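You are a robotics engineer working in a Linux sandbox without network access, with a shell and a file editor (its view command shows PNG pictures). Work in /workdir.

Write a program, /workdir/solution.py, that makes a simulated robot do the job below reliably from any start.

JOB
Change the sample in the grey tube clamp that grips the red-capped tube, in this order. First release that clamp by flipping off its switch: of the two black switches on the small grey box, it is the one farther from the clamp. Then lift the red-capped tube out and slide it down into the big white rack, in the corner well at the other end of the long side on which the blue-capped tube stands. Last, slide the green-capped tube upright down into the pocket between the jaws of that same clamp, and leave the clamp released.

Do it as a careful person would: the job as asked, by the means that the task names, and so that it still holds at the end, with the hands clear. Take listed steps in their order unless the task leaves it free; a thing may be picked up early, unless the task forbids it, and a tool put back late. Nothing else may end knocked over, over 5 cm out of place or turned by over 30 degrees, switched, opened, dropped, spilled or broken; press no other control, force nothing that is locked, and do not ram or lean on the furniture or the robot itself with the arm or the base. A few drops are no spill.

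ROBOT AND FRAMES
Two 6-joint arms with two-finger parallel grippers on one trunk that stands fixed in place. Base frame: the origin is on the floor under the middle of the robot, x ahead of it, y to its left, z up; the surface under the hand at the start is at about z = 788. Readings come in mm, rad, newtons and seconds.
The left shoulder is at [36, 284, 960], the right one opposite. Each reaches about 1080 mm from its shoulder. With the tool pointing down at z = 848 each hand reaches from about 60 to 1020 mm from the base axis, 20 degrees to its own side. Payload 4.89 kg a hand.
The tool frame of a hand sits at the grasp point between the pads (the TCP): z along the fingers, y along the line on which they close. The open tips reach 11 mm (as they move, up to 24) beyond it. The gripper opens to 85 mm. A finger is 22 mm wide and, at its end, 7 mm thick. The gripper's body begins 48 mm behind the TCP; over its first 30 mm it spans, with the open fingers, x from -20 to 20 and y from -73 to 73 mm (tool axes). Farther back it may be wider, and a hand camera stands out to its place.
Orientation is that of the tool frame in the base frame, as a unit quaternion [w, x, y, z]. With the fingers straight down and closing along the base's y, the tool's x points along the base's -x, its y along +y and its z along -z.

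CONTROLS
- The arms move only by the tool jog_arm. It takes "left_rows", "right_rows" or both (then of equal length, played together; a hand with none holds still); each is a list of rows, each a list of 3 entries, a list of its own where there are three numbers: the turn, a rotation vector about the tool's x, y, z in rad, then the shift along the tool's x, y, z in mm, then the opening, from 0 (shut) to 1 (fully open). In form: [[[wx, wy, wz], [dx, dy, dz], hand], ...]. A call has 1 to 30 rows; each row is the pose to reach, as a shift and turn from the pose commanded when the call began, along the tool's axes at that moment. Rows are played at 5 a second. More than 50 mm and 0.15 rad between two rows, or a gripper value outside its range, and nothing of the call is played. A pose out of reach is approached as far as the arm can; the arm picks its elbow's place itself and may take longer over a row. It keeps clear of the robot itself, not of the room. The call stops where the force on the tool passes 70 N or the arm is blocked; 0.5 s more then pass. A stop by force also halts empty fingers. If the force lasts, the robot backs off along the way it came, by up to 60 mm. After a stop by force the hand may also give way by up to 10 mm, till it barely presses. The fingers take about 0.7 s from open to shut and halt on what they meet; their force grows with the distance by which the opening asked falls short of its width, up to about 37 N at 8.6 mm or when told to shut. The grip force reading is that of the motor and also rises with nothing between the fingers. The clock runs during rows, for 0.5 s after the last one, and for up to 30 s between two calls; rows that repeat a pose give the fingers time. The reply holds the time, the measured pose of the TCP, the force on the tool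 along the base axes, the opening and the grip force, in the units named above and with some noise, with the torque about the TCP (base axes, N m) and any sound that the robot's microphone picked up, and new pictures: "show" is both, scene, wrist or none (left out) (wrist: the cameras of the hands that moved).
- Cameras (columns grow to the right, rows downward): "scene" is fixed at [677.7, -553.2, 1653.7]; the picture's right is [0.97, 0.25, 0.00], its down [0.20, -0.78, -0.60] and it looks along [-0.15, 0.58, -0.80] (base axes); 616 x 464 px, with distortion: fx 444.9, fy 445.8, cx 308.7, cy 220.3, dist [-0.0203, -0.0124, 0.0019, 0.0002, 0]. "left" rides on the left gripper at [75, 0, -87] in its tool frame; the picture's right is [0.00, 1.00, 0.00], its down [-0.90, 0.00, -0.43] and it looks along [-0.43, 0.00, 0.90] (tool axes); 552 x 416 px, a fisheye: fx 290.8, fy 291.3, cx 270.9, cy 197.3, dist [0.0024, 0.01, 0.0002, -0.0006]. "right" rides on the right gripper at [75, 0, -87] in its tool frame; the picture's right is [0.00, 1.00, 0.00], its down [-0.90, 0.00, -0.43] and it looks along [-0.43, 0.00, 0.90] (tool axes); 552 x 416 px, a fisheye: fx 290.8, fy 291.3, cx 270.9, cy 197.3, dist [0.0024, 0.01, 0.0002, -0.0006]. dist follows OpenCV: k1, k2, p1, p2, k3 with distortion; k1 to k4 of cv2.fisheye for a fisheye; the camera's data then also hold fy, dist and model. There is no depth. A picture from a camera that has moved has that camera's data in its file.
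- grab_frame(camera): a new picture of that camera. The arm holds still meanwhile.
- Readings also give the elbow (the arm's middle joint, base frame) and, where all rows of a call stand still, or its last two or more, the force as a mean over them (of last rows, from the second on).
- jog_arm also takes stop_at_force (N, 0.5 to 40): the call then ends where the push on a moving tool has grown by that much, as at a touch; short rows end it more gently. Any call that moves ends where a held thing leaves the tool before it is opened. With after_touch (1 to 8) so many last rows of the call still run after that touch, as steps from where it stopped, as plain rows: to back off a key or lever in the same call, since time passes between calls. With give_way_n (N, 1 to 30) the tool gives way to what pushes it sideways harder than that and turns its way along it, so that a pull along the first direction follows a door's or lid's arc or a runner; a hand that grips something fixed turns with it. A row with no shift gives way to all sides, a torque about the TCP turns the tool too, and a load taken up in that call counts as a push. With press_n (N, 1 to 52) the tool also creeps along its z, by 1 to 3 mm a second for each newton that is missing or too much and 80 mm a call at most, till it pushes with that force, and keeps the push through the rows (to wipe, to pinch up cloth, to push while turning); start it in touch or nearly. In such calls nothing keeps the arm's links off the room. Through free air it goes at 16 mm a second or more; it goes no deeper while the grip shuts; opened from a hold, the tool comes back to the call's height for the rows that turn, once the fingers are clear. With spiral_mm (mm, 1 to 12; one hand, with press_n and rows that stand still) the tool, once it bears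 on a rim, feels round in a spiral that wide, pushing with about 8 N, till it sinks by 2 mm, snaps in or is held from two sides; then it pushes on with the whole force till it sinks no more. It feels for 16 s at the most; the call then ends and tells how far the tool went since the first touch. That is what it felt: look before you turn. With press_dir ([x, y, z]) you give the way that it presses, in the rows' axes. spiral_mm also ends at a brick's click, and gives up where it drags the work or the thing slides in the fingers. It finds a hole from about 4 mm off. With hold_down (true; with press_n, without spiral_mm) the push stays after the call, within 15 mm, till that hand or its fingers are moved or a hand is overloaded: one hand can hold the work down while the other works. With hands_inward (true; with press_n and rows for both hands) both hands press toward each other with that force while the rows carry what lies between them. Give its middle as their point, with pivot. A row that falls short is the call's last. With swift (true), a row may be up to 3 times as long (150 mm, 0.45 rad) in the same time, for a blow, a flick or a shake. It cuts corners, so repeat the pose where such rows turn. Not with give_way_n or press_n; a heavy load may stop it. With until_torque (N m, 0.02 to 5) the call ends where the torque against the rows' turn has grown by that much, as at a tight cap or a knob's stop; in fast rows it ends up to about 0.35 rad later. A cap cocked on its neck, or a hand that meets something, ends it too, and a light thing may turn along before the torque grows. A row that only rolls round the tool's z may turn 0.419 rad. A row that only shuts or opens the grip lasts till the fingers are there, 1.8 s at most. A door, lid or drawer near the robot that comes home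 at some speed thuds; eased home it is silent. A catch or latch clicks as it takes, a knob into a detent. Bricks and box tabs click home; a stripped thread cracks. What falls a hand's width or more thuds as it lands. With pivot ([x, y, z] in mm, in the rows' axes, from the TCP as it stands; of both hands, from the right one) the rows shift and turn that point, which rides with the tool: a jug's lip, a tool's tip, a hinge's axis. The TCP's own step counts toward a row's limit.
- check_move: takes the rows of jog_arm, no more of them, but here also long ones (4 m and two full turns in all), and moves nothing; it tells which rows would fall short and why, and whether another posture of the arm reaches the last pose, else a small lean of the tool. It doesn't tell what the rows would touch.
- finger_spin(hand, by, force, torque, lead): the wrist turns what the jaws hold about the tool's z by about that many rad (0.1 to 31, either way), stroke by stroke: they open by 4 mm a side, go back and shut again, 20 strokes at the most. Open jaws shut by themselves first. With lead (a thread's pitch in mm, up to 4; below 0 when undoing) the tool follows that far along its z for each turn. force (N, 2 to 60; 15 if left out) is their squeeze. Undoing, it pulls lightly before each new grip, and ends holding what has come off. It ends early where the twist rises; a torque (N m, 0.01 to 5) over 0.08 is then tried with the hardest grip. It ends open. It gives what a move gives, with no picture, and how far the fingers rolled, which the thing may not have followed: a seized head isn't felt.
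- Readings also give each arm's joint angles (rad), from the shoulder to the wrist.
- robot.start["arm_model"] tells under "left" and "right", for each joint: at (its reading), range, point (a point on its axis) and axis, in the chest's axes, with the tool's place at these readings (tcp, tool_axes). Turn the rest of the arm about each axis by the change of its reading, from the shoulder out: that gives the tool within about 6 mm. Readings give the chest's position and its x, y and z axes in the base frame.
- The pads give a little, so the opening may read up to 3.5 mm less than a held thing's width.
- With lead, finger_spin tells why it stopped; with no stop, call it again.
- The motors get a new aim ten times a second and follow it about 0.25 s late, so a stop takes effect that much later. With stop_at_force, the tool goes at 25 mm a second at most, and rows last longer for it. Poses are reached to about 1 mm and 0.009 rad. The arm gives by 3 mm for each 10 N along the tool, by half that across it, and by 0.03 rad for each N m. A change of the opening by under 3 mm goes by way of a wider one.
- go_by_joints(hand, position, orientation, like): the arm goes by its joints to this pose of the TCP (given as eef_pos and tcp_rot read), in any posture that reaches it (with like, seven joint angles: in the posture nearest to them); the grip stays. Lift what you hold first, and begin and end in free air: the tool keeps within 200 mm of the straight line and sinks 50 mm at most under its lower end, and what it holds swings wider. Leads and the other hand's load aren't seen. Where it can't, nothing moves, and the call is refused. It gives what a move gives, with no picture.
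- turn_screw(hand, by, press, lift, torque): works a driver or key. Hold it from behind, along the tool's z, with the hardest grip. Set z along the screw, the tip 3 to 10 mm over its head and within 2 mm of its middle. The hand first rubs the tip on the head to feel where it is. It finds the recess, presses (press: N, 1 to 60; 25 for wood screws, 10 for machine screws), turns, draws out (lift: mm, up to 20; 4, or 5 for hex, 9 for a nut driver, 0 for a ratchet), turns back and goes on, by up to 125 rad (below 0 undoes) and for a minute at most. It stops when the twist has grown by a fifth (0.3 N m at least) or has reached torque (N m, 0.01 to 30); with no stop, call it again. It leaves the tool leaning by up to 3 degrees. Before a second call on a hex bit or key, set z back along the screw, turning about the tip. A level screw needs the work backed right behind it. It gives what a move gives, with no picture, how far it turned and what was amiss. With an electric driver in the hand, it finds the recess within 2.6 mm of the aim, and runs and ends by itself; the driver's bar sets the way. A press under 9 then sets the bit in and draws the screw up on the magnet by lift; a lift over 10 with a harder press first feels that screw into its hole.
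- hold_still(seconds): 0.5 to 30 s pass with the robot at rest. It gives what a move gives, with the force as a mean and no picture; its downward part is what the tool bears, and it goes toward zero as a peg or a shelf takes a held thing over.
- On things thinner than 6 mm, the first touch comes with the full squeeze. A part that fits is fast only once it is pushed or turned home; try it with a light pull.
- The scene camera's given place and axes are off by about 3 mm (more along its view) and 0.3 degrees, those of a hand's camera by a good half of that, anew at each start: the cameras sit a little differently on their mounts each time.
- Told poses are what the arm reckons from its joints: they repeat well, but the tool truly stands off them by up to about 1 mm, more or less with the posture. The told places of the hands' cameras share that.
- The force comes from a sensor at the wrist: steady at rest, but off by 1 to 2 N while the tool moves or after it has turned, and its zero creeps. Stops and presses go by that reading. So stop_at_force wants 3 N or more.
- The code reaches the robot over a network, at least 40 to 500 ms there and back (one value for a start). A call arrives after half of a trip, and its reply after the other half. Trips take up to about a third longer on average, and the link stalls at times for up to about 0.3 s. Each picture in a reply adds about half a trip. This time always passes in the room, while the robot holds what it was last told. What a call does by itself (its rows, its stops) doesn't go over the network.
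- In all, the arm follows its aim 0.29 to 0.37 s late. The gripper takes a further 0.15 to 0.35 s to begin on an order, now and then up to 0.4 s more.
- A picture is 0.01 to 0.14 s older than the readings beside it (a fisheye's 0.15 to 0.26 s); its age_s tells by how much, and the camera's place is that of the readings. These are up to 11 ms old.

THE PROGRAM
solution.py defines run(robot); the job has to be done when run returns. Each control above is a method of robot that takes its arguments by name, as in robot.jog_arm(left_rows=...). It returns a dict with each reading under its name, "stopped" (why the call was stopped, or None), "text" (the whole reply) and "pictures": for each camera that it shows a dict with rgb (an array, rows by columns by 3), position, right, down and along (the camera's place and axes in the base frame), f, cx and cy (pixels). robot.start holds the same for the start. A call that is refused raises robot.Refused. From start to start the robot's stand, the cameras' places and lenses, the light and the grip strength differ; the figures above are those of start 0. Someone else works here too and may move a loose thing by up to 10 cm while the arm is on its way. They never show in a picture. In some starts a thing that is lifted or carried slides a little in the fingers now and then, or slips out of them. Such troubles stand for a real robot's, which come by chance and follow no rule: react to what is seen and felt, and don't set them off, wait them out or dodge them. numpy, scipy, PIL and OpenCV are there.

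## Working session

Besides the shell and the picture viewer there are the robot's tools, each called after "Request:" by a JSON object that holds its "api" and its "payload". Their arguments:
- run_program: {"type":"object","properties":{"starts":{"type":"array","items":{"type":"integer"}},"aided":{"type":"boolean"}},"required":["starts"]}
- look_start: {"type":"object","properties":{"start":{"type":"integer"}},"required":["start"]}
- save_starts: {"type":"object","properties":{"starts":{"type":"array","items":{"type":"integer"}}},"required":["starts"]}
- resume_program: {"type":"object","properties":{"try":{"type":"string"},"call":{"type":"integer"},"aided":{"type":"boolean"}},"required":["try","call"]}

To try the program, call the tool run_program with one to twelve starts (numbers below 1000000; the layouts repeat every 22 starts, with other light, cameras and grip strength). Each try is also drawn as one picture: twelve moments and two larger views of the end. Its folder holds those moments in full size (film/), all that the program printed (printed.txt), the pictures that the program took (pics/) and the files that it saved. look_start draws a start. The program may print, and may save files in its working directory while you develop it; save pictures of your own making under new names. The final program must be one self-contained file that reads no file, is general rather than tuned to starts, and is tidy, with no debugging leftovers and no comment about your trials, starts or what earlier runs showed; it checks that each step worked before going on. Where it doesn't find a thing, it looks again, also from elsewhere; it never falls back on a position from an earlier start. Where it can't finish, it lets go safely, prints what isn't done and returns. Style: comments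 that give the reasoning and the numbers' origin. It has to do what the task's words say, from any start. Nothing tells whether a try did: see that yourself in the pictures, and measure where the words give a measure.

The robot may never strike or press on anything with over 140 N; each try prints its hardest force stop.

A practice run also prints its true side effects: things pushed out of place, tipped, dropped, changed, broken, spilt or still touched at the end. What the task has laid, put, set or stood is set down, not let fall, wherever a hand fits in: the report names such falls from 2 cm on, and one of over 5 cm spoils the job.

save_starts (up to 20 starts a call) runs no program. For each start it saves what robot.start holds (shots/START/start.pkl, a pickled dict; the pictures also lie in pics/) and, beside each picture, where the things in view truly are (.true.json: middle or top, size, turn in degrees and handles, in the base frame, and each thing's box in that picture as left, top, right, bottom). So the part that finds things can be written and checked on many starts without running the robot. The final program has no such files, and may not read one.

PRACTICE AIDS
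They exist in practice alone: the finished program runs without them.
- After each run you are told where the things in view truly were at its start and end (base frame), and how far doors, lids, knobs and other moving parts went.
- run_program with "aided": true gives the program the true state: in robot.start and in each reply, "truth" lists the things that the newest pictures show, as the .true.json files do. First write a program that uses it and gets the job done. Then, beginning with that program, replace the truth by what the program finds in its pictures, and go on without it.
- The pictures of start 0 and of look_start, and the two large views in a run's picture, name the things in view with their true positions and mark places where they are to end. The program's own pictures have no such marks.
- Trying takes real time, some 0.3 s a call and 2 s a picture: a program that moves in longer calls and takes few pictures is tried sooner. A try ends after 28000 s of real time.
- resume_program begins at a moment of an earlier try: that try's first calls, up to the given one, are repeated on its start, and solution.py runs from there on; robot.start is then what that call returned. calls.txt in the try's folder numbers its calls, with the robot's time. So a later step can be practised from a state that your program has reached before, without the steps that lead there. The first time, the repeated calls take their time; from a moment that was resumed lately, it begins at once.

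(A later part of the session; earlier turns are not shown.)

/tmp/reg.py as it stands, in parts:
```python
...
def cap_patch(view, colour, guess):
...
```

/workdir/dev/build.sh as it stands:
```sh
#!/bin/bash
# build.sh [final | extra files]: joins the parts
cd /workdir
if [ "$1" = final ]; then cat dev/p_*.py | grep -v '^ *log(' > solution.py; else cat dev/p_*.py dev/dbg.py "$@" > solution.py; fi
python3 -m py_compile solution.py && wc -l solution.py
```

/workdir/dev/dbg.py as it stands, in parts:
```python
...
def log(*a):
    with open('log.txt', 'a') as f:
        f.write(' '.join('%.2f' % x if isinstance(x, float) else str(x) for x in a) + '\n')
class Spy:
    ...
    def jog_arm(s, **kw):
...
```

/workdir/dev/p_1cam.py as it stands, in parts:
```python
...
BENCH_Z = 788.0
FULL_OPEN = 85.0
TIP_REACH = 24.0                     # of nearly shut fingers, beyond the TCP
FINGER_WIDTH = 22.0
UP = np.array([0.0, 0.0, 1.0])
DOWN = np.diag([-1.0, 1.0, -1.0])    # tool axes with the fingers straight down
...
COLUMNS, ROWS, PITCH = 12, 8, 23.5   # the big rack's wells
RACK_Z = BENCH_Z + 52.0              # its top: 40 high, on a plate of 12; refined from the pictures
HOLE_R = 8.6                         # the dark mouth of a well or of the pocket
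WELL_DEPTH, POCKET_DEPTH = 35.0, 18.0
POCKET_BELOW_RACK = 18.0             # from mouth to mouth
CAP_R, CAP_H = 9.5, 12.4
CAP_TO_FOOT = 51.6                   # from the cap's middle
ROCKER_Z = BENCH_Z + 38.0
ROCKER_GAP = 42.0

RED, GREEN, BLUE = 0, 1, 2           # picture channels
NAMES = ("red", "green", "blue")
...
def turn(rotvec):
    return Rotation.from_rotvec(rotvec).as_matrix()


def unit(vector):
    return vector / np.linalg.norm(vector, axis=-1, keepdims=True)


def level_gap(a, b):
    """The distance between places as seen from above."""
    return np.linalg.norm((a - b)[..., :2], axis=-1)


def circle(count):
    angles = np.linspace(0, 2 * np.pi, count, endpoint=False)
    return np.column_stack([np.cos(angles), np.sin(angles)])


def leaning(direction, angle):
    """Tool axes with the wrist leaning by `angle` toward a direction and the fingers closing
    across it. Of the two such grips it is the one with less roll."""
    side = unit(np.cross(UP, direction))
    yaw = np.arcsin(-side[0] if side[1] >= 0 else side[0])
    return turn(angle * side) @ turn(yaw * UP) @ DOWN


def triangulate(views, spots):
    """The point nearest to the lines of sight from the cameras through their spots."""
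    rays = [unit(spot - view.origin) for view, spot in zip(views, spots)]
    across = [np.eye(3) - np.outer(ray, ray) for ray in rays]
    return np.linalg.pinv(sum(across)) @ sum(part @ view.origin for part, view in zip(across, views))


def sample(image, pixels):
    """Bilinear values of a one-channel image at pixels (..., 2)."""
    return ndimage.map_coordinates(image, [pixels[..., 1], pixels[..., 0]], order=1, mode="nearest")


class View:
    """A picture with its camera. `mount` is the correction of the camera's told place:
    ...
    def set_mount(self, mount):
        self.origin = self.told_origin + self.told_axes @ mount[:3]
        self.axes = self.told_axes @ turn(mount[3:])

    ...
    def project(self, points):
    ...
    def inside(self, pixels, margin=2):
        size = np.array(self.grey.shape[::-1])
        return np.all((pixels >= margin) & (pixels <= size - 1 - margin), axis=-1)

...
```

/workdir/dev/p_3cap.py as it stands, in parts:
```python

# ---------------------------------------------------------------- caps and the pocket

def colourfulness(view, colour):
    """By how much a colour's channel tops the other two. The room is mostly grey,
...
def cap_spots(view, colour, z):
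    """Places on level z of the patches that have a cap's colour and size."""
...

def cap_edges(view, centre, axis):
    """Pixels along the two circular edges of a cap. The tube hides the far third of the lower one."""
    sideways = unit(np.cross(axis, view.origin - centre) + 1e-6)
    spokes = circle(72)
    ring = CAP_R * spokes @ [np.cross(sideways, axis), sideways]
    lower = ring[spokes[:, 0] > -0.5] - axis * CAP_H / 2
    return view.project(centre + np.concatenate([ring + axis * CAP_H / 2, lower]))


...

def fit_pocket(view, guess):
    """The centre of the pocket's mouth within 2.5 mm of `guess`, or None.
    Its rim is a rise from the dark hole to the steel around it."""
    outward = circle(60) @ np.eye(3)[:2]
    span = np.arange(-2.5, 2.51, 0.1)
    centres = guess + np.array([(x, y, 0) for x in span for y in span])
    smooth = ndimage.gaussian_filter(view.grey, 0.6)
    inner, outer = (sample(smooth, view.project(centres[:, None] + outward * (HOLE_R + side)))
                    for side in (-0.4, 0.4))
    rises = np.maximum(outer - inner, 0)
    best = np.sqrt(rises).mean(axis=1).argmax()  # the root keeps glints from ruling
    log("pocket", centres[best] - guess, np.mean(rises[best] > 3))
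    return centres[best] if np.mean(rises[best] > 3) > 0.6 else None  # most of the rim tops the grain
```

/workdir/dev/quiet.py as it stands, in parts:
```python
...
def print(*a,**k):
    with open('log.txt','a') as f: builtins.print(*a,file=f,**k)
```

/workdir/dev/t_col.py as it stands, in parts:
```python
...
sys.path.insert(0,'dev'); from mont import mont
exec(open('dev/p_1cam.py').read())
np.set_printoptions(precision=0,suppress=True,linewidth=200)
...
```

```bash
cd /workdir && python3 - <<'EOF'
s=open('dev/p_3cap.py').read()
a=s.index('def cap_edges'); b=s.index('def fit_pocket')
new='''def cap_patch(view, colour, guess):
    """The rays through the pixels around a cap, and how fully (0 to 1) each shows its colour.
    A pixel is weighed against its strongest neighbour, so that shade doesn't shift the outline."""
    strength = colourfulness(view, colour)
    reach = int(2.2 * CAP_R * view.focal[0] / np.linalg.norm(guess - view.origin))
    pixels = np.mgrid[-reach:reach, -reach:reach].reshape(2, -1).T + view.project(guess).astype(int)
    pixels = pixels[view.inside(pixels)]
    cols, rows = pixels.T
    own, around = strength[rows, cols], ndimage.maximum_filter(strength, 5)[rows, cols]
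    share = own / np.maximum(around, max(15, 0.45 * own.max(initial=0)))  # grain and mirror images stay low
    return view.rays(pixels), np.clip((share - 0.2) / 0.55, 0, 1)


def cap_cover(origin, rays, centre, axis):
    """How fully (0 to 1) each ray would show the colour of a cap in this pose. The cap is a
    cylinder whose underside is hidden by the tube, which tells its two ends apart."""
    start = origin - centre
    climb = rays @ axis
    drift = rays - np.outer(climb, axis)
    slant = np.linalg.norm(drift, axis=1) + 1e-9
    gap = np.abs(np.cross(drift, axis) @ start) / slant  # by which a ray passes the axis
    passing = -(drift @ start) / slant ** 2
    half_chord = np.sqrt(np.maximum(CAP_R ** 2 - gap ** 2, 0)) / slant
    enters, leaves = (start @ axis + (passing + way) * climb for way in (-half_chord, half_chord))
    within = np.min([CAP_R - gap, (enters + CAP_H / 2) * slant,
                     (CAP_H / 2 - np.minimum(enters, leaves)) * slant], axis=0)
    return 0.5 + 0.5 * np.tanh(within / 0.6)  # blurred by about a pixel


def fit_cap(views, colour, guess, axis=UP, may_lean=False):
    """A cap's middle and axis (from foot to cap), and the misfit as a share of its area."""
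    patches = [cap_patch(view, colour, guess) for view in views]
    areas = [seen.sum() for _, seen in patches]
    if min(areas) < 100:  # a small part of a cap in pixels, at the ranges used
        return guess, axis, np.inf

    def pose(values):
        return values[:3], unit(values[3:]) if may_lean else axis

    def misses(values):
        return np.concatenate([cap_cover(view.origin, rays, *pose(values)) - seen
                               for view, (rays, seen) in zip(views, patches)])

    fit = least_squares(misses, np.r_[guess, CAP_R * axis] if may_lean else guess, max_nfev=30, ftol=1e-5)
    return *pose(fit.x), 2 * fit.cost / sum(areas)


'''
s=s[:a]+new+s[b:]+'''

def free_spot(view, near):
    """The place around `near` whose surroundings, 70 mm wide, show the fewest edges."""
    plan, places = view.plan(near, (80, 80), 1.0)
    edges = np.where(plan > 0, ndimage.gaussian_gradient_magnitude(plan, 1.5), 255)  # unseen isn't free
    clutter = ndimage.maximum_filter(edges, 70, mode="constant", cval=255)
    return places[np.unravel_index(clutter.argmin(), clutter.shape)]
'''
s=s.replace("caps and the pocket","caps, pocket and bench")
open('dev/p_3cap.py','w').write(s)
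EOF
cat > dev/p_2rack.py <<'EOF'


def match(plan, template):
    """Normalised correlation of a template, at its middle, with each place of a plan.
    Places with under 5 grey levels of contrast are only grain, and score nothing."""
    rows, cols = template.shape
    padded = cv2.copyMakeBorder(plan, rows // 2, rows // 2, cols // 2, cols // 2, cv2.BORDER_REPLICATE)
    score = cv2.matchTemplate(padded, template, cv2.TM_CCOEFF_NORMED)
    variance = cv2.blur(plan * plan, (cols, rows)) - cv2.blur(plan, (cols, rows)) ** 2
    return np.where(variance > 5 ** 2, score, 0)


# ---------------------------------------------------------------- the big rack

class Rack:
    """The rack's top face: the middle of its wells, and axes with x along its long side."""

    WELLS = np.array([(column, row) for column in range(COLUMNS) for row in range(ROWS)])

    def __init__(self, middle, axes):
        self.middle, self.axes = middle, axes

    def well(self, index):
        offset = (np.asarray(index) - [(COLUMNS - 1) / 2, (ROWS - 1) / 2]) * PITCH
        return self.middle + offset @ self.axes[:, :2].T

    def well_at(self, place):
        """The index of the well under a place, or None."""
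        gaps = level_gap(self.well(self.WELLS), place)
        return self.WELLS[gaps.argmin()] if gaps.min() < HOLE_R else None

    def moved(self, change):
        """The rack after a shift and a turn (rotation vector) about its middle."""
        return Rack(self.middle + change[:3], turn(change[3:]) @ self.axes)


def well_lattice(view, middle, half):
    """The largest group of dark, well-sized discs that lie on a square lattice of the rack's pitch.
    Gives their places and their whole-number lattice indices."""
    plan, places = view.plan(middle, half, 1.0)
    span = np.arange(-12, 13)  # one cell of the lattice
    disc = np.clip(np.hypot(*np.meshgrid(span, span)) - HOLE_R + 0.5, 0, 1).astype(np.float32)
    score = match(plan, disc)
    spots = places[(score > 0.6) & (score == ndimage.maximum_filter(score, 15))]
    tree = cKDTree(spots[:, :2])
    pairs = tree.query_pairs(1.15 * PITCH, output_type="ndarray")
    if len(pairs) == 0:
        return np.zeros((0, 3)), np.zeros((0, 2), int)
    links = spots[pairs[:, 1], :2] - spots[pairs[:, 0], :2]
    yaw = np.angle(np.exp(4j * np.arctan2(links[:, 1], links[:, 0])).sum()) / 4  # mean, modulo 90 degrees
    axes = turn(yaw * UP)[:2, :2] * np.median(np.linalg.norm(links, axis=1))
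    best, taken = {}, set()
    for seed in range(len(spots)):
        if seed in taken:
            continue
        group, queue = {seed: np.zeros(2, int)}, [seed]
        while queue:
            here = queue.pop()
            for step in np.array([[1, 0], [-1, 0], [0, 1], [0, -1]]):
                miss, there = tree.query(spots[here, :2] + axes @ step)
                if miss < 3.5 and there not in group:  # tight enough to leave out a rack alongside
                    group[there] = group[here] + step
                    queue.append(there)
        taken.update(group)
        best = max(best, group, key=len)
    return spots[list(best)], np.array(list(best.values()))


def find_rack(spots, index):
    """The rack from a lattice of wells, if enough are seen to count them from edge to edge."""
    if len(spots) < 0.6 * len(Rack.WELLS):
        return None
    framings = []
    for turned in (index, np.column_stack([index[:, 1], -index[:, 0]])):  # long side along either axis
        low, high = turned.min(axis=0), turned.max(axis=0)
        for column in range(low[0], high[0] - COLUMNS + 2):
            for row in range(low[1], high[1] - ROWS + 2):
                own = turned - [column, row]
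                keep = np.all((own >= 0) & (own < [COLUMNS, ROWS]), axis=1)
                framings.append((own[keep], spots[keep]))
    if not framings:
        return None
    index, spots = max(framings, key=lambda framing: len(framing[0]))
    on_edges = np.r_[(index == 0).sum(axis=0), (index == [COLUMNS - 1, ROWS - 1]).sum(axis=0)]
    if on_edges.min() < 3:  # a stray disc or two make no edge
        return None
    model = Rack(np.zeros(3), np.eye(3)).well(index)
    drawn, seen = ((points - points.mean(axis=0)) @ [1, 1j, 0] for points in (model, spots))
    axes = turn(np.angle(np.vdot(drawn, seen)) * UP)
    return Rack(spots.mean(axis=0) - axes @ model.mean(axis=0), axes)


def well_centres(view, rack):
    """Indices and pixels of the centres of those wells whose rims are plainly seen within
    about 3 mm of where `rack` has them. A rim is the steepest rise from dark to white."""
    spokes = circle(32)
    design = np.column_stack([spokes, np.ones(len(spokes))])
    outward = spokes @ rack.axes[:, :2].T
    found, pixels = [], []
    for index in Rack.WELLS:
        centre = rack.well(index)
        if unit(view.origin - centre)[2] < 0.55:  # too slanted for a sharp rim
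            continue
        for reach in (4.0, 2.0):
            radii = HOLE_R + np.arange(-reach, reach + 0.01, 0.1)
            spoke_pixels = view.project(centre + outward[:, None] * radii[:, None])
            values = sample(view.grey, spoke_pixels)
            rise = ndimage.gaussian_filter1d(values, 5, axis=1, order=1, mode="nearest")
            rim = radii[rise.argmax(axis=1)]
            weights = np.ones(len(rim))
            for _ in range(4):  # a circle through the rim, with stray spokes weighed down
                ring = np.linalg.lstsq(design * weights[:, None], rim * weights, rcond=None)[0]
                misses = design @ ring - rim
                weights = 1 / np.sqrt(1 + (misses / 0.3) ** 2)
            centre = centre + rack.axes[:, :2] @ ring[:2]
        plain = view.inside(spoke_pixels).all() and np.percentile(values[:, -1] - values[:, 0], 10) > 15
        if plain and abs(ring[2] - HOLE_R) < 0.7 and np.percentile(np.abs(misses), 90) < 0.5:  # a pixel
            found.append(index)
            pixels.append(view.project(centre))
    return np.array(found, int).reshape(-1, 2), np.array(pixels).reshape(-1, 2)


def fit_rack(view, rack):
    """The rack's pose refined in one picture, or None if its wells aren't where expected."""
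    for _ in range(2):
        index, pixels = well_centres(view, rack)
        if len(index) < 10:
            return None
        fit = least_squares(lambda change: (view.project(rack.moved(change).well(index)) - pixels).ravel(),
                            np.zeros(6), loss="soft_l1", f_scale=0.3, x_scale=POSE_SCALE)
        rack = rack.moved(fit.x)
    return rack if np.median(np.abs(fit.fun)) < 0.5 else None  # pixels


def calibrate_mount(rolled, tilted, rack):
    """The correction of a hand camera's told place, or None if the pictures don't agree.

    The right one is that with which the rack stays put while the hand turns. Rolling moves the
    last joint alone, and so gives it free of the arm's errors, but for its part along the tool.
    That part shifts the rack sideways, in opposite ways, between the two tilted views.
    `tilted` holds each of these with the tool's z."""
    racks = [fit_rack(view, rack) for view in rolled]
    if None in racks:
        return None
    seen = [well_centres(view, own) for view, own in zip(rolled, racks)]

    def misses(values):
        parts = [values[:3] / 2.0, values[3:6] / 0.003]  # the told error of a hand's camera
        for view, (index, pixels) in zip(rolled, seen):
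            view.set_mount(values[:6])
            parts.append((view.project(rack.moved(values[6:]).well(index)) - pixels).ravel())
        return np.concatenate(parts)

    fit = least_squares(misses, np.zeros(12), loss="soft_l1", f_scale=0.5, x_scale=POSE_SCALE * 2)
    mount, rack = fit.x[:6], rack.moved(fit.x[6:])
    (first, first_z), (second, second_z) = tilted
    for view in (first, second):
        view.set_mount(mount)
    racks = [fit_rack(view, rack) for view in (first, second)]
    if None in racks or np.median(np.abs(fit.fun)) > 0.5:  # pixels
        return None
    apart, shift = first_z - second_z, racks[1].middle - racks[0].middle
    along = shift @ apart / (apart @ apart)
    log("calib", mount[:3], np.median(np.abs(fit.fun)), "along", along, shift - along * apart)
    mount[:3] += first.told_axes.T @ first_z * along
    return mount if np.linalg.norm(shift - along * apart) < 2.5 else None  # the arm's error, twice over
EOF
cat > dev/p_4sw.py <<'EOF'


# ---------------------------------------------------------------- the switch box

def find_switch_box(view, middle, half):
    """The best match for the box's lid: two black rockers on grey, beside a white label.
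    Gives its score (at most 1), the point between the rockers and the direction toward the label."""
    step = 1.5
    plan, places = view.plan(middle, half, step)
    plan = 16 * np.sqrt(plan)  # evens out glare and shade
    span = np.arange(-34, 35) * step
    x, y = np.meshgrid(span, span, indexing="ij")
    best = (0.0, None, None)
    for direction in circle(60):
        along, across = x * direction[0] + y * direction[1], np.abs(y * direction[0] - x * direction[1])
        # The lid is 86 x 58, a rocker 14 x 22, and the label begins 20 from the rockers' middle.
        lid = ((across < 40) & (along > -20) & (along < 31)).astype(np.float32)
        rockers = (np.abs(along) < 11) & (np.abs(across - ROCKER_GAP / 2) < 7)
        template = 0.7 * (along > 20) - rockers
        template = ((template - template[lid > 0].mean()) * lid).astype(np.float32)
        mean, square = (cv2.filter2D(image, -1, lid / lid.sum()) for image in (plan, plan * plan))
        spread = np.sqrt(np.maximum(square - mean ** 2, 5 ** 2) * lid.sum())
        score = cv2.filter2D(plan, -1, template / np.linalg.norm(template)) / spread
        at = np.unravel_index(score.argmax(), score.shape)
        if score[at] > best[0]:
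            best = (float(score[at]), places[at], np.r_[direction, 0.0])
    return best


def find_off_mark(view, rocker):
    """The place of the white O, 4.8 mm across, on the rocker whose middle is about at `rocker`, or None."""
    step = 0.2
    plan, places = view.plan(rocker, (13, 13), step)
    span = np.arange(-22, 23) * step
    ring = np.exp(-((np.hypot(*np.meshgrid(span, span)) - 2.4) / 0.8) ** 2).astype(np.float32)
    score = match(plan, ring)
    log("mark", float(score.max()))
    return places[np.unravel_index(score.argmax(), score.shape)] if score.max() > 0.6 else None
EOF
cat > dev/p_5hand.py <<'EOF'


# ---------------------------------------------------------------- the arms

class Failure(Exception):
    """A step could not be done."""


class Hand:
    """One arm with its gripper and camera."""

    def __init__(self, robot, side):
        self.robot, self.side = robot, side
        self._read(robot.start)
        self.home = self.place
        self.aimed_axes = self.axes  # rows count from the commanded pose, not from the measured one
        self.opening = min(self.width, FULL_OPEN)
        self.holding = False
        self.mount = np.zeros(6)

    def _read(self, reply):
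        w, x, y, z = reply[f"{self.side}_tcp_rot"]
        self.axes = Rotation.from_quat([x, y, z, w]).as_matrix()
        self.place = np.array(reply[f"{self.side}_eef_pos"], float)
        self.width = reply[f"{self.side}_width"]
        self.clicked = any("heard" in line and "click" in line for line in reply["text"].splitlines())

    def move(self, place=None, axes=None, opening=None, speed=150.0, rest=1, touch=None):
        """Goes straight to a pose at `speed` mm/s and rests there for some rows. With `touch` it
        halts at a push of that many newtons, and tells whether it got there without one."""
        place = self.place if place is None else place
        axes = self.aimed_axes if axes is None else axes
        self.opening = self.opening if opening is None else opening
        guard = {} if touch is None else {"stop_at_force": touch}
        share = 0.0
        while share < 1:  # a call takes 30 rows, 5 a second, each turning by under 0.15 rad
            shift = self.aimed_axes.T @ (place - self.place)
            swing = Rotation.from_matrix(self.aimed_axes.T @ axes).as_rotvec()
            needed = int(max(np.linalg.norm(shift) / (speed / 5), np.linalg.norm(swing) / 0.12)) + 1
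            shares = [row / needed for row in range(1, min(needed, 30 - rest) + 1)]
            share = shares[-1]
            rows = [[(swing * part).tolist(), (shift * part).tolist(), self.opening / FULL_OPEN]
                    for part in shares + [share] * rest]
            reply = self.robot.jog_arm(**{f"{self.side}_rows": rows}, **guard)
            self._read(reply)
            self.aimed_axes = self.aimed_axes @ turn(swing * share)
            if Rotation.from_matrix(self.aimed_axes.T @ self.axes).magnitude() > 0.03:  # cut short
                self.aimed_axes = self.axes
            if self.holding and self.width < CAP_R:
                self.holding = False
                raise Failure("the tube slipped out of the fingers")
            if reply["stopped"]:
                if touch is None:
                    raise Failure(f"the {self.side} arm was stopped")
                return False
        if np.linalg.norm(place - self.place) > 8:  # far more than the arm's 1 mm
            raise Failure(f"the {self.side} arm can't reach")
        return True

    def settle(self, place):
        """The arm lands up to 1 mm off its aim. Aims again, a few times, to halve that sideways."""
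        for _ in range(3):
            if level_gap(place, self.place) > 0.5:
                self.move(place)

    def look(self):
        return View(self.robot.grab_frame(camera=self.side)["pictures"][self.side], self.mount)

    def look_from(self, place, axes=DOWN, **how):
        self.move(place, axes, rest=3, **how)  # the arm lags, and a picture is up to 0.26 s old
        return self.look()
EOF
cat > dev/p_6job.py <<'EOF'


# ---------------------------------------------------------------- the job

class Job:
    """The job's three steps, and what is known so far of the things that they need."""

    def __init__(self, robot):
        self.robot = robot
        self.left, self.right = Hand(robot, "left"), Hand(robot, "right")
        self.hand = self.presser = None      # for the tubes, and for the switch
        self.outlooks = self.bench_views()
        self.box_near = self.rack_near = None
        self.rack = self.goal = self.pocket = None
        self.overviews = []                  # pictures of the rack and its surroundings, the newest first
        self.held_cap = self.held_axis = self.seen_cap = None  # of the tube in the fingers, in tool axes

    # Finding things

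    def bench_views(self):
        """Sets of pictures of the whole bench: the first ones, then new ones from other places."""
        yield [View(picture) for picture in self.robot.start["pictures"].values()]
        for x, y in ((480, 220), (620, 340), (360, 340), (680, 200)):  # spread over the arms' reach
            views = [hand.look_from(np.array([x, side * y, BENCH_Z + 330]))
                     for hand, side in ((self.right, -1), (self.left, 1))]
            yield views + [View(self.robot.grab_frame(camera="scene")["pictures"]["scene"])]

    def survey(self):
        """Finds roughly whichever of the rack and the switch box isn't known."""
        middle, half = np.array([650.0, 0.0, 0.0]), (380, 600)  # what the hands reach of the bench
        for views in self.outlooks:
            self.overviews = views + self.overviews
            if self.rack_near is None:
                wells = max((well_lattice(view, middle + RACK_Z * UP, half)[0] for view in views), key=len)
                if len(wells) > 24:  # more than any of the small racks and blocks has
                    self.rack_near = wells.mean(axis=0)
            if self.box_near is None:
                score, box, _ = max((find_switch_box(view, middle + ROCKER_Z * UP, half) for view in views),
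                                    key=lambda found: found[0])
                log("survey", score, box, self.rack_near)
                if score > BOX_MATCH:
                    self.box_near = box
            if self.rack_near is not None and self.box_near is not None:
                return
        raise Failure(f"the {'big rack' if self.rack_near is None else 'switch box'} was not found")

    def rack_views(self):
        """Looks at the whole rack from one place after another. Gives each picture that shows it."""
        for offset in ([40, 0, 135], [20, 0, 170], [-30, 0, 220], [10, 40, 170], [10, -40, 170], [40, 0, 135]):
            view = self.hand.look_from(self.rack_near + offset, opening=None if self.hand.holding else FULL_OPEN)
            wells, index = well_lattice(view, self.rack_near, (280, 280))
            if len(wells) > 10:
                self.rack_near = wells.mean(axis=0)
            rack = find_rack(wells, index)
            if rack and self.rack and rack.axes[:, 0] @ self.rack.axes[:, 0] < 0:
                rack = rack.moved(np.r_[0, 0, 0, np.pi * UP])  # its ends look alike: keep the numbering
            rack = rack and fit_rack(view, rack)
            log("rack", len(wells), rack and rack.middle)
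            if rack:
                self.rack, self.rack_near = rack, rack.middle
                self.overviews.insert(0, view)
                yield view
        raise Failure("the big rack, with the blue-capped tube in it, was not seen clearly")

    def calibrate(self):
        """Calibrates the working hand's camera, anew if the rack is moved meanwhile."""
        hand = self.hand
        for view in self.rack_views():
            place = hand.place
            rolled = [view] + [hand.look_from(place, turn(roll * UP) @ DOWN) for roll in (1.2, -1.2)]
            tilted = [(hand.look_from(place, turn([tilt, 0, 0]) @ DOWN), hand.axes[:, 2])
                      for tilt in (0.35, -0.35)]
            mount = calibrate_mount(rolled, tilted, self.rack)
            if mount is not None:
                hand.mount = mount
                return

    def choose_well(self):
        """The goal is the corner at the other end of the long side on which the blue tube stands."""
        for view in self.rack_views():
            for spot in cap_spots(view, BLUE, self.cap_z):
                well = self.rack.well_at(spot)
                if well is not None:
                    self.goal = (COLUMNS - 1 if well[0] < COLUMNS / 2 else 0,
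                                 0 if well[1] < ROWS / 2 else ROWS - 1)
                    return

    @property
    def cap_z(self):
        """The height of a cap's middle in the rack; in the clamp it is within 5 mm of that."""
        return self.rack.middle[2] - WELL_DEPTH + CAP_TO_FOOT

    def above(self, place):
        """The TCP over a place, so high that a held tube's foot clears the other caps by 8 mm."""
        return np.r_[place[:2], self.cap_z + CAP_H / 2 + 8 + CAP_TO_FOOT + GRIP_BEHIND_CAP]

    def nearest_cap(self, views, colour, near):
        """The patch of a cap's colour that is nearest to `near`, in the first picture that shows one."""
        for view in views:
            spots = [spot for spot in cap_spots(view, colour, self.cap_z)
                     if level_gap(spot, self.rack.middle) < WORK_RADIUS]
            if spots:
                return min(spots, key=lambda spot: level_gap(spot, near))
        return None

    def measure_tube(self, colour, near):
        """The cap's middle and the axis of a tube, from close views; None if they show no tube."""
        for _ in range(3):  # till the views are centred on it
            views = [self.hand.look_from(self.above(near) + offset, opening=AJAR) for offset in (OVERHEAD, 0)]
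            spots = [self.nearest_cap([view], colour, near) for view in views]
            if any(spot is None for spot in spots):
                return None
            aimed, near = near, triangulate(views, spots)
            if not BENCH_Z < near[2] < self.above(near)[2]:  # the two patches aren't one thing
                return None
            if level_gap(near, aimed) < 15:
                break
        cap, axis, misfit = fit_cap(views, colour, near)
        log("cap", colour, cap, misfit)
        if misfit > 0.04:  # more than blur explains: it leans or lies, so look from the sides too
            views += [self.hand.look_from(self.above(near) + [45, side, 0]) for side in (45, -45)]
            cap, axis, misfit = min((fit_cap(views, colour, near, guess, may_lean=True)
                                     for guess in (UP, *circle(6) @ np.eye(3)[:2])), key=lambda fit: fit[2])
            log("leaning", cap, axis, misfit)
        if misfit > 0.2:
            return None
        return cap, UP if axis[2] > UPRIGHT else axis

    def locate(self, colour, near=None):
        """Measures a tube where it is expected or was last seen. Failing that, looks around from higher up."""
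        if near is None:
            near = self.nearest_cap(self.overviews, colour, self.rack.middle)
        tube = None if near is None else self.measure_tube(colour, near)
        near = self.rack.middle if near is None else near
        for x, y in ((0, 0), (-130, 0), (90, 0), (0, -140), (0, 140)):  # about half a picture apart
            if tube is None:
                view = self.hand.look_from(self.above(near) + [x, y, 90], opening=FULL_OPEN)
                spot = self.nearest_cap([view], colour, near)
                tube = None if spot is None else self.measure_tube(colour, spot)
        if tube is None:
            raise Failure(f"the {NAMES[colour]}-capped tube was not found")
        return tube

    def find_well(self, view=None):
        """The goal well's mouth: from a close picture if the rack is still in place, else from a new look."""
        rack = view and fit_rack(view, self.rack)
        if rack:
            self.rack = rack
        else:
            next(self.rack_views())
        return self.rack.well(self.goal)

    def find_pocket(self):
        """Checks that the pocket is open where the red tube stood. The two sightings are about equally good."""
        for side in (0, 12, -12):  # from farther aside a jaw would hide the rim
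            view = self.hand.look_from(self.above(self.pocket) + OVERHEAD + [0, side, 0])
            mouth = fit_pocket(view, self.pocket)
            if mouth is not None:
                return (mouth + self.pocket) / 2
        raise Failure("the clamp's pocket was not seen")

    # The switch

    def find_switch(self):
        """The O mark of the rocker farther from the clamp, and the direction to that rocker's O end."""
        hand = self.presser
        while True:  # ends with the survey's last outlook at the latest
            over = self.box_near + OVERHEAD + 75 * UP  # near enough for the O to be 9 pixels wide
            hand.move(over + 80 * UP, DOWN, opening=0)
            if hand.move(over, speed=25, rest=3, touch=2 * TOUCH):
                view = hand.look()
                score, box, toward = find_switch_box(view, self.box_near, (70, 70))
                log("box", score, box, toward)
                if score > BOX_MATCH - 0.1:  # from near, the print on the lid spoils the match a little
                    rockers = [box + side * ROCKER_GAP / 2 * np.cross(toward, UP) for side in (-1, 1)]
                    mark = find_off_mark(view, max(rockers, key=lambda rocker: level_gap(rocker, self.pocket)))
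                    if mark is not None:
                        return mark, toward
            hand.move(over + 80 * UP)
            self.box_near = None
            self.survey()

    def flip_switch(self):
        """Presses the O end of the rocker with the shut fingers."""
        hand, clicked = self.presser, False
        for beyond, force in ((8, 6), (6, 8), (9, 10)):  # the raised end lies 8 mm beyond the O
            mark, toward = self.find_switch()
            lookout = hand.place
            # The tips are as wide as the rocker is long. Leaning, only their lower edge bears on it.
            axes = leaning(toward, 0.3)
            edge = TIP_REACH * axes[:, 2] + FINGER_WIDTH / 2 * axes[:, 0] * np.sign(axes[:, 0] @ toward)
            press = mark + beyond * toward - edge
            hand.move(press + 18 * UP, axes)
            hand.move(press - 10 * UP, speed=CREEP, touch=force)
            clicked = clicked or hand.clicked
            hand.move(press + 18 * UP)
            after = find_off_mark(hand.look_from(lookout), mark)
            log("switch", mark, after, clicked)
            # The O stands above the rocker's pivot, so flipping off carries it 2.5 mm toward that end.
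            if after is not None and level_gap(after, mark) < 6 and (clicked or (after - mark) @ toward > 1.5):
                hand.move(hand.home)
                return
        raise Failure("the switch did not flip")

    # The tubes

    def pick(self, colour, cap, axis):
        """Grips a tube by its cap and lifts it. The hand leans with it by up to 45 degrees:
        half the turn that stands a lying tube up, so that it is clear of the bench before and after."""
        hand = self.hand
        tilt = np.arccos(axis[2])
        if tilt > 2.0:
            raise Failure("the tube is upside down")
        lean = min(tilt, np.pi / 4)
        axes = leaning(axis, lean) if tilt else DOWN
        # On a lying tube the fingers sit 8 mm higher, or their corners would reach below it.
        grip = cap - GRIP_BEHIND_CAP * axes[:, 2] + 8 * (tilt - lean) / (np.pi / 4) * UP
        hand.move(self.above(grip), axes, opening=AJAR)
        hand.move(grip, speed=25, touch=TOUCH)
        if np.linalg.norm(hand.place - grip) > 4:
            raise Failure("something is in the fingers' way")
        hand.settle(np.r_[grip[:2], hand.place[2]])
        hand.move(opening=0)
        log("grip", hand.place - grip, hand.width)
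        if not 2 * CAP_R - 3.5 < hand.width < 2 * CAP_R + 2.5:  # the pads give by up to 3.5 mm
            hand.move(opening=AJAR)
            raise Failure("the fingers missed the cap")
        self.held_cap = axes.T @ (cap - hand.place) * [1, 0, 1]  # the pads centre it between them
        self.held_axis = axes.T @ axis
        self.seen_cap = self.cap_in_hand(hand.look(), colour)
        hand.holding = True
        if not hand.move(self.above(hand.place), speed=25, touch=2 * TOUCH):  # a free tube needs no pull
            hand.move(grip, speed=CREEP, touch=TOUCH)
            self.open_hand()
            raise Failure("the tube is held fast")

    def cap_in_hand(self, view, colour):
        """Where one picture has the held cap, in tool axes. Its bearing is sharp, its range is not."""
        hand = self.hand
        guess = hand.place + hand.axes @ self.held_cap
        guess = min(cap_spots(view, colour, guess[2]), key=lambda spot: level_gap(spot, guess), default=guess)
        cap, _, _ = fit_cap([view], colour, guess, hand.axes @ self.held_axis)
        return hand.axes.T @ (cap - hand.place)

    def slide(self, view, colour):
        """How far the held tube has slid down in the fingers since it was gripped, by its cap's bearing."""
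        camera = self.hand.axes.T @ (view.origin - self.hand.place)
        then, now = self.seen_cap - camera, self.cap_in_hand(view, colour) - camera
        return now[2] * then[0] / now[0] - then[2]

    def carry(self, colour, mouth, find_mouth):
        """Brings the tube over its hole and looks at both again. Gives the TCP's place with the foot at the mouth."""
        to_tcp = CAP_TO_FOOT * UP - DOWN @ self.held_cap
        for _ in range(3):
            view = self.hand.look_from(self.above(mouth + to_tcp), speed=100)
            aimed, mouth = mouth, find_mouth(view)
            if level_gap(mouth, aimed) < 3:
                log("carried", mouth - aimed, "slide", self.slide(view, colour))
                return mouth + to_tcp + self.slide(view, colour) * UP
        raise Failure("the rack keeps being moved")

    def insert(self, at_mouth, depth):
        """Slides the held tube down to its hole's floor. Where the foot meets the rim, it lifts
        and tries the likeliest place left; dragging it over the rim would twist it in the fingers."""
        hand = self.hand
        span = np.arange(-4, 4.01, 0.2)
        offsets = np.array([(x, y, 0) for x in span for y in span])
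        # The aim is good to about 1 mm, and less so along x, where the tube can swing between the pads.
        chance = (1 + np.sum((offsets / [1.3, 1.0, 1.0]) ** 2, axis=1)) ** -2
        hover = at_mouth + 4 * UP
        hand.move(self.above(hover))
        if not hand.move(hover, speed=25, touch=TOUCH):
            raise Failure("something is in the tube's way")
        for _ in range(16):  # enough to cover all those offsets
            hand.settle(hover + offsets[chance.argmax()])
            if hand.move(np.r_[hand.place[:2], at_mouth[2] - 7], speed=CREEP, touch=TOUCH):
                if hand.move(hand.place - depth * UP, speed=1.5 * CREEP, touch=TOUCH):
                    raise Failure("the tube met no floor")
            sunk = at_mouth[2] - hand.place[2]
            log("peck", offsets[chance.argmax()][:2], hand.place - at_mouth)
            if sunk > depth - 6:  # nothing but the floor stops it that deep
                return
            # The lowest 4 mm of a tube are narrower: they enter from up to about 2 mm off.
            gap = level_gap(at_mouth + offsets, hand.place)
            chance *= np.interp(gap, [0.5, 1.0, 1.8, 2.4], [0.03, 1, 1, 0.1] if sunk > 2 else [0.02, 0.15, 1, 1])
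            hover[2] = max(hover[2], hand.place[2] + 3)
            hand.move(np.r_[hand.place[:2], hover[2]], speed=25)
        raise Failure("the tube did not go in")

    def open_hand(self):
        self.hand.holding = False
        self.hand.move(opening=AJAR)

    def free_hand(self):
        """Raises the hand. A tube still in it is stood on a clear part of the bench,
        where its flat foot rights it for a new grip."""
        hand = self.hand
        hand.move(self.above(hand.place), speed=60)
        if hand.holding:
            near = np.r_[self.pocket[:2] - 110 * unit(self.pocket[:2]), BENCH_Z]  # on the robot's side
            spot = free_spot(hand.look_from(self.above(near) + OVERHEAD / 2, speed=100), near)
            axis = DOWN @ self.held_axis
            axes = turn([0, -np.arctan2(axis[0], axis[2]), 0]) @ DOWN
            standing = spot + CAP_TO_FOOT * UP - axes @ self.held_cap
            hand.move(self.above(standing), axes)
            hand.move(standing - 8 * UP, speed=1.5 * CREEP, touch=TOUCH)
            log("stood", spot, hand.place - standing)
            self.open_hand()
            hand.move(self.above(hand.place), speed=60)

    def transfer(self, colour, near, find_mouth, depth):
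        """Moves a tube into a hole, again and again till new pictures show it standing on the floor there."""
        for tries_left in range(TRIES, -1, -1):
            mouth = find_mouth()
            cap, axis = self.locate(colour, near)
            log("check", cap - mouth - (CAP_TO_FOOT - depth) * UP)
            # Play and errors stay under 3.5 mm; standing on the plate, a tube is at least 4 lower.
            if np.linalg.norm(cap - mouth - (CAP_TO_FOOT - depth) * UP) < 3.5 and axis[2] > UPRIGHT:
                return
            if not tries_left:
                raise Failure(f"the {NAMES[colour]}-capped tube is not in its place")
            with reported():
                self.pick(colour, cap, axis)
                if axis[2] > UPRIGHT:
                    self.insert(self.carry(colour, mouth, find_mouth), depth)
                    self.open_hand()
            self.let_go()
            near = self.hand.place

    def let_go(self):
        """Frees the hand; a second time if the tube slips out or the arm is stopped on the way."""
        try:
            self.free_hand()
        except Failure:
            self.free_hand()

    # The three steps

    def release_clamp(self):
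        self.survey()
        box_is_left = self.box_near[1] > self.rack_near[1]
        self.presser, self.hand = (self.left, self.right) if box_is_left else (self.right, self.left)
        self.calibrate()
        self.choose_well()
        cap, _ = self.locate(RED)  # the shut jaws hold it centred over the pocket
        self.pocket = np.r_[cap[:2], self.rack.middle[2] - POCKET_BELOW_RACK]
        self.flip_switch()

    def rack_red_tube(self):
        self.transfer(RED, self.pocket, self.find_well, WELL_DEPTH)

    def clamp_green_tube(self):
        mouth = self.find_pocket()
        self.transfer(GREEN, None, lambda view=None: mouth, POCKET_DEPTH)

    def clear_hands(self):
        """Sets down what is held, and raises both hands well over everything on the bench."""
        if self.hand and self.hand.holding:
            with reported():
                self.let_go()
        for hand in (self.left, self.right):
            if hand.place[2] < BENCH_Z + 250:
                hand.move(np.r_[hand.place[:2], BENCH_Z + 260])


def run(robot):
    job = Job(robot)
    steps = [("releasing the clamp", job.release_clamp),
             ("putting the red-capped tube into the rack", job.rack_red_tube),
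             ("putting the green-capped tube into the clamp", job.clamp_green_tube)]
    try:
        while steps:
            steps[0][1]()
            steps.pop(0)
    except (Failure, robot.Refused) as why:
        print(f"Stopped: {why}. Not done: {'; '.join(name for name, _ in steps)}.")
    try:
        job.clear_hands()
    except (Failure, robot.Refused) as why:
        print(f"The hands are not clear: {why}.")
EOF
python3 - <<'EOF'
s=open('dev/p_1cam.py').read()
s=s.replace('''RED, GREEN, BLUE = 0, 1, 2 ''','''# Ways of working.
GRIP_BEHIND_CAP = 14.0               # the pads then cover the cap, and the tips stay over the clamp's jaws
AJAR = 34.0                          # opening around a cap: 7 mm to spare on each side
OVERHEAD = np.array([62.0, 0, 0])    # the TCP from a thing, for the camera (75 behind) to be nearly over it
TOUCH = 4.0                          # N: just over the force sensor's error while moving
CREEP = 8.0                          # mm/s: a stop comes 0.25 s late, which adds 2 mm or 7 N
TRIES = 6                            # grips of one tube; standing a fallen one up takes two
UPRIGHT = np.cos(0.1)                # a smaller lean can't be told from the cap
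WORK_RADIUS = 350.0                  # tubes are sought within two hands' widths around the rack
BOX_MATCH = 0.77                     # lower scores also come from other dark pairs, such as sockets
POSE_SCALE = [1, 1, 1, 0.01, 0.01, 0.01]  # for fits: at 100 mm, a turn by 0.01 rad is like a shift by 1 mm

RED, GREEN, BLUE = 0, 1, 2 ''')
open('dev/p_1cam.py','w').write(s)
s=open('dev/p_6job.py').read()
s=s.replace('''            with reported():
                self.pick(colour, cap, axis)
                if axis[2] > UPRIGHT:
                    self.insert(self.carry(colour, mouth, find_mouth), depth)
                    self.open_hand()
''','''            try:
                self.pick(colour, cap, axis)
                if axis[2] > UPRIGHT:  # a fallen tube is only stood up this time round
                    self.insert(self.carry(colour, mouth, find_mouth), depth)
                    self.open_hand()
            except Failure as why:
                print(f"Looking for the {NAMES[colour]}-capped tube again: {why}.")
''').replace('''            with reported():
                self.let_go()
''','''            self.let_go()
''')
open('dev/p_6job.py','w').write(s)
EOF
dev/build.sh; python3 - <<'EOF'
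exec(open('/workdir/dev/p_1cam.py').read())
np.set_printoptions(precision=2,suppress=True)
for a in (0,30,80,100,180,200,280):
    d=np.array([np.cos(np.radians(a)),np.sin(np.radians(a)),0]); A=leaning(d,0.785)
    print(a,'z',A[:,2],'x',A[:,0],'y.d %.2f'%(A[:,1]@d))
EOF
```

```text
953 solution.py
0 z [-0.71  0.   -0.71] x [-0.71  0.    0.71] y.d 0.00
30 z [-0.61 -0.35 -0.71] x [-0.61 -0.35  0.71] y.d 0.00
80 z [-0.12 -0.7  -0.71] x [-0.12 -0.7   0.71] y.d -0.00
100 z [ 0.12 -0.7  -0.71] x [-0.12  0.7  -0.71] y.d -0.00
180 z [ 0.71 -0.   -0.71] x [-0.71  0.   -0.71] y.d -0.00
200 z [ 0.66  0.24 -0.71] x [-0.66 -0.24 -0.71] y.d 0.00
280 z [-0.12  0.7  -0.71] x [-0.12  0.7   0.71] y.d 0.00
```

Request:
{"api": "run_program", "payload": {"starts": [22,23,14], "aided": true}}

```text
start 22: the program ran to its end; ended at 146 s after 74 calls; force stops 0; side effects: none; picture: runs/014_start22/film.png
truly, at the start (base frame, mm): tube clamp switch middle [561.0, 211.0, 824.0], turned to 24.0 degrees (shut 0.0, open 24.0); sample tube middle [737.0, -312.0, 837.0], turned -108.0 degrees; rack well A12 top [732.0, -233.0, 805.0], turned -90.0 degrees; sample tube middle [803.0, -115.0, 833.0], turned -90.0 degrees; tube clamp pocket top [738.0, -312.0, 804.0], turned -90.0 degrees; side clamp switch middle [559.0, 169.0, 824.0], turned to -0.0 degrees (shut 0.0, open 24.0); warmer switch middle [632.0, 295.0, 837.0], turned to -0.0 degrees (shut 0.0, open 24.0); tube cap middle [733.0, 26.0, 857.0], turned -90.0 degrees; warmer dial middle [633.0, 349.0, 845.0], turned to -0.0 degrees (shut 0.0, open 180.0); sample tube middle [733.0, 26.0, 833.0], turned -90.0 degrees; narrow tube rack middle [700.0, -31.0, 820.0], turned -90.0 degrees; tube cap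 middle [737.0, -312.0, 861.0], turned -108.0 degrees; blue tube rack middle [525.0, 340.0, 804.0], turned -90.0 degrees; block warmer middle [687.0, 323.0, 830.0], turned -90.0 degrees; clamp jaw middle [749.0, -300.0, 837.0], slid to 4.4 (shut 0.0, open 7.0); clamp jaw middle [749.0, -323.0, 837.0], slid to 4.5 (shut 0.0, open 7.0)
truly, at the end (base frame, mm): tube clamp switch middle [559.0, 211.0, 824.0], turned to -0.0 degrees (shut 0.0, open 24.0); sample tube middle [733.0, -233.0, 833.0], turned -108.0 degrees; rack well A12 top [732.0, -233.0, 805.0], turned -90.0 degrees; sample tube middle [738.0, -312.0, 832.0], turned -90.0 degrees; tube clamp pocket top [738.0, -312.0, 804.0], turned -90.0 degrees; tube cap middle [738.0, -312.0, 856.0], turned -90.0 degrees; tube cap middle [733.0, -233.0, 857.0], turned -108.0 degrees; clamp jaw middle [749.0, -296.0, 837.0], slid to -0.0 (shut 0.0, open 7.0); clamp jaw middle [749.0, -327.0, 837.0], slid to -0.0 (shut 0.0, open 7.0); fresh tip middle [739.0, -529.0, 878.0], turned -90.0 degrees; fresh tip middle [730.0, -529.0, 878.0], turned -90.0 degrees; fresh tip middle [748.0, -529.0, 878.0], turned -90.0 degrees; fresh tip middle [757.0, -529.0, 878.0], turned -90.0 degrees; fresh tip middle [766.0, -529.0, 878.0], turned -90.0 degrees; large well block middle [761.0, -440.0, 808.0], turned -90.0 degrees; fresh tip middle [775.0, -529.0, 878.0], turned -90.0 degrees
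truly, parts that move: tube clamp switch turns from 0 (shut) to 24 (open) degrees: 24 at the start, -0 to 24 on the way, -0 at the end; side clamp switch turns from 0 (shut) to 24 (open) degrees: -0 at the start, -0 to -0 on the way, -0 at the end; warmer switch turns from 0 (shut) to 24 (open) degrees: -0 at the start, -0 to -0 on the way, -0 at the end; warmer dial turns from 0 (shut) to 180 (open) degrees: -0 at the start, -0 to -0 on the way, -0 at the end; clamp jaw slides from 0 (shut) to 7 (open) mm: 4.4 at the start, -0 to 4.7 on the way, -0 at the end; side clamp jaw slides from 0 (shut) to 7 (open) mm: -0 at the start, -0 to -0 on the way, -0 at the end

start 23: the program ran to its end; ended at 149 s after 74 calls; force stops 0; side effects: none; picture: runs/014_start23/film.png
truly, at the start (base frame, mm): tube clamp switch middle [511.0, 261.0, 824.0], turned to 24.0 degrees (shut 0.0, open 24.0); sample tube middle [687.0, -262.0, 837.0], turned -108.0 degrees; rack well A12 top [682.0, -183.0, 805.0], turned -90.0 degrees; sample tube middle [753.0, -65.0, 833.0], turned -90.0 degrees; tube clamp pocket top [688.0, -262.0, 804.0], turned -90.0 degrees; tube cap middle [683.0, 76.0, 857.0], turned -90.0 degrees; side clamp switch middle [509.0, 219.0, 824.0], turned to -0.0 degrees (shut 0.0, open 24.0); sample tube middle [683.0, 76.0, 833.0], turned -90.0 degrees; narrow tube rack middle [650.0, 19.0, 820.0], turned -90.0 degrees; tube cap middle [687.0, -262.0, 861.0], turned -108.0 degrees; warmer switch middle [582.0, 345.0, 837.0], turned to -0.0 degrees (shut 0.0, open 24.0); clamp jaw middle [699.0, -250.0, 837.0], slid to 4.4 (shut 0.0, open 7.0); clamp jaw middle [699.0, -273.0, 837.0], slid to 4.5 (shut 0.0, open 7.0); warmer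 dial middle [583.0, 399.0, 845.0], turned to -0.0 degrees (shut 0.0, open 180.0); tube cap middle [753.0, -65.0, 857.0], turned -90.0 degrees; block warmer middle [637.0, 373.0, 830.0], turned -90.0 degrees
truly, at the end (base frame, mm): tube clamp switch middle [509.0, 261.0, 824.0], turned to -0.0 degrees (shut 0.0, open 24.0); sample tube middle [682.0, -183.0, 833.0], turned -108.0 degrees; rack well A12 top [682.0, -183.0, 805.0], turned -90.0 degrees; sample tube middle [688.0, -262.0, 832.0], turned -90.0 degrees; tube clamp pocket top [688.0, -262.0, 804.0], turned -90.0 degrees; tube cap middle [688.0, -262.0, 856.0], turned -90.0 degrees; tube cap middle [682.0, -183.0, 857.0], turned -108.0 degrees; clamp jaw middle [699.0, -246.0, 837.0], slid to -0.0 (shut 0.0, open 7.0); clamp jaw middle [699.0, -277.0, 837.0], slid to -0.0 (shut 0.0, open 7.0); fresh tip middle [689.0, -479.0, 878.0], turned -90.0 degrees; fresh tip middle [680.0, -479.0, 878.0], turned -90.0 degrees; fresh tip middle [698.0, -479.0, 878.0], turned -90.0 degrees; fresh tip middle [707.0, -479.0, 878.0], turned -90.0 degrees; fresh tip middle [716.0, -479.0, 878.0], turned -90.0 degrees; large well block middle [711.0, -390.0, 808.0], turned -90.0 degrees; fresh tip middle [725.0, -479.0, 878.0], turned -90.0 degrees
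truly, parts that move: tube clamp switch turns from 0 (shut) to 24 (open) degrees: 24 at the start, -0 to 24 on the way, -0 at the end; side clamp switch turns from 0 (shut) to 24 (open) degrees: -0 at the start, -0 to -0 on the way, -0 at the end; warmer switch turns from 0 (shut) to 24 (open) degrees: -0 at the start, -0 to -0 on the way, -0 at the end; clamp jaw slides from 0 (shut) to 7 (open) mm: 4.4 at the start, -0 to 4.5 on the way, -0 at the end; warmer dial turns from 0 (shut) to 180 (open) degrees: -0 at the start, -0 to -0 on the way, -0 at the end; side clamp jaw slides from 0 (shut) to 7 (open) mm: -0 at the start, -0 to -0 on the way, -0 at the end

start 14: the program ran to its end; ended at 152 s after 80 calls; force stops 0; side effects: none; picture: runs/014_start14/film.png
truly, at the start (base frame, mm): tube clamp switch middle [511.0, 211.0, 824.0], turned to 24.0 degrees (shut 0.0, open 24.0); sample tube middle [687.0, -312.0, 837.0], turned -108.0 degrees; rack well A12 top [682.0, -233.0, 805.0], turned -90.0 degrees; sample tube middle [753.0, -115.0, 833.0], turned -90.0 degrees; tube clamp pocket top [688.0, -312.0, 804.0], turned -90.0 degrees; fresh tip middle [680.0, -529.0, 878.0], turned -90.0 degrees; fresh tip middle [689.0, -529.0, 878.0], turned -90.0 degrees; fresh tip middle [680.0, -538.0, 878.0], turned -90.0 degrees; fresh tip middle [698.0, -529.0, 878.0], turned -90.0 degrees; fresh tip middle [689.0, -538.0, 878.0], turned -90.0 degrees; fresh tip middle [680.0, -547.0, 878.0], turned -90.0 degrees; tube cap middle [687.0, -312.0, 861.0], turned -108.0 degrees; fresh tip middle [698.0, -538.0, 878.0], turned -90.0 degrees; fresh tip middle [707.0, -529.0, 878.0], turned -90.0 degrees; fresh tip middle [689.0, -547.0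, 878.0], turned -90.0 degrees; side clamp switch middle [509.0, 169.0, 824.0], turned to -0.0 degrees (shut 0.0, open 24.0)
truly, at the end (base frame, mm): tube clamp switch middle [509.0, 211.0, 824.0], turned to -0.0 degrees (shut 0.0, open 24.0); sample tube middle [683.0, -233.0, 833.0], turned -108.0 degrees; rack well A12 top [682.0, -233.0, 805.0], turned -90.0 degrees; sample tube middle [688.0, -311.0, 832.0], turned -90.0 degrees; tube clamp pocket top [688.0, -312.0, 804.0], turned -90.0 degrees; tube cap middle [688.0, -311.0, 856.0], turned -90.0 degrees; tube cap middle [683.0, -233.0, 857.0], turned -108.0 degrees; clamp jaw middle [699.0, -327.0, 837.0], slid to -0.0 (shut 0.0, open 7.0); clamp jaw middle [699.0, -296.0, 837.0], slid to -0.0 (shut 0.0, open 7.0); fresh tip middle [689.0, -529.0, 878.0], turned -90.0 degrees; fresh tip middle [680.0, -529.0, 878.0], turned -90.0 degrees; fresh tip middle [698.0, -529.0, 878.0], turned -90.0 degrees; fresh tip middle [707.0, -529.0, 878.0], turned -90.0 degrees; fresh tip middle [716.0, -529.0, 878.0], turned -90.0 degrees; large well block middle [711.0, -440.0, 808.0], turned -90.0 degrees; fresh tip middle [725.0, -529.0, 878.0], turned -90.0 degrees
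truly, parts that move: tube clamp switch turns from 0 (shut) to 24 (open) degrees: 24 at the start, -0 to 24 on the way, -0 at the end; side clamp switch turns from 0 (shut) to 24 (open) degrees: -0 at the start, -0 to -0 on the way, -0 at the end; clamp jaw slides from 0 (shut) to 7 (open) mm: 4.4 at the start, -0 to 4.7 on the way, -0 at the end; side clamp jaw slides from 0 (shut) to 7 (open) mm: -0 at the start, -0 to -0 on the way, -0 at the end; warmer switch turns from 0 (shut) to 24 (open) degrees: -0 at the start, -0 to -0 on the way, -0 at the end; warmer dial turns from 0 (shut) to 180 (open) degrees: -0 at the start, -0 to -0 on the way, -0 at the end
```

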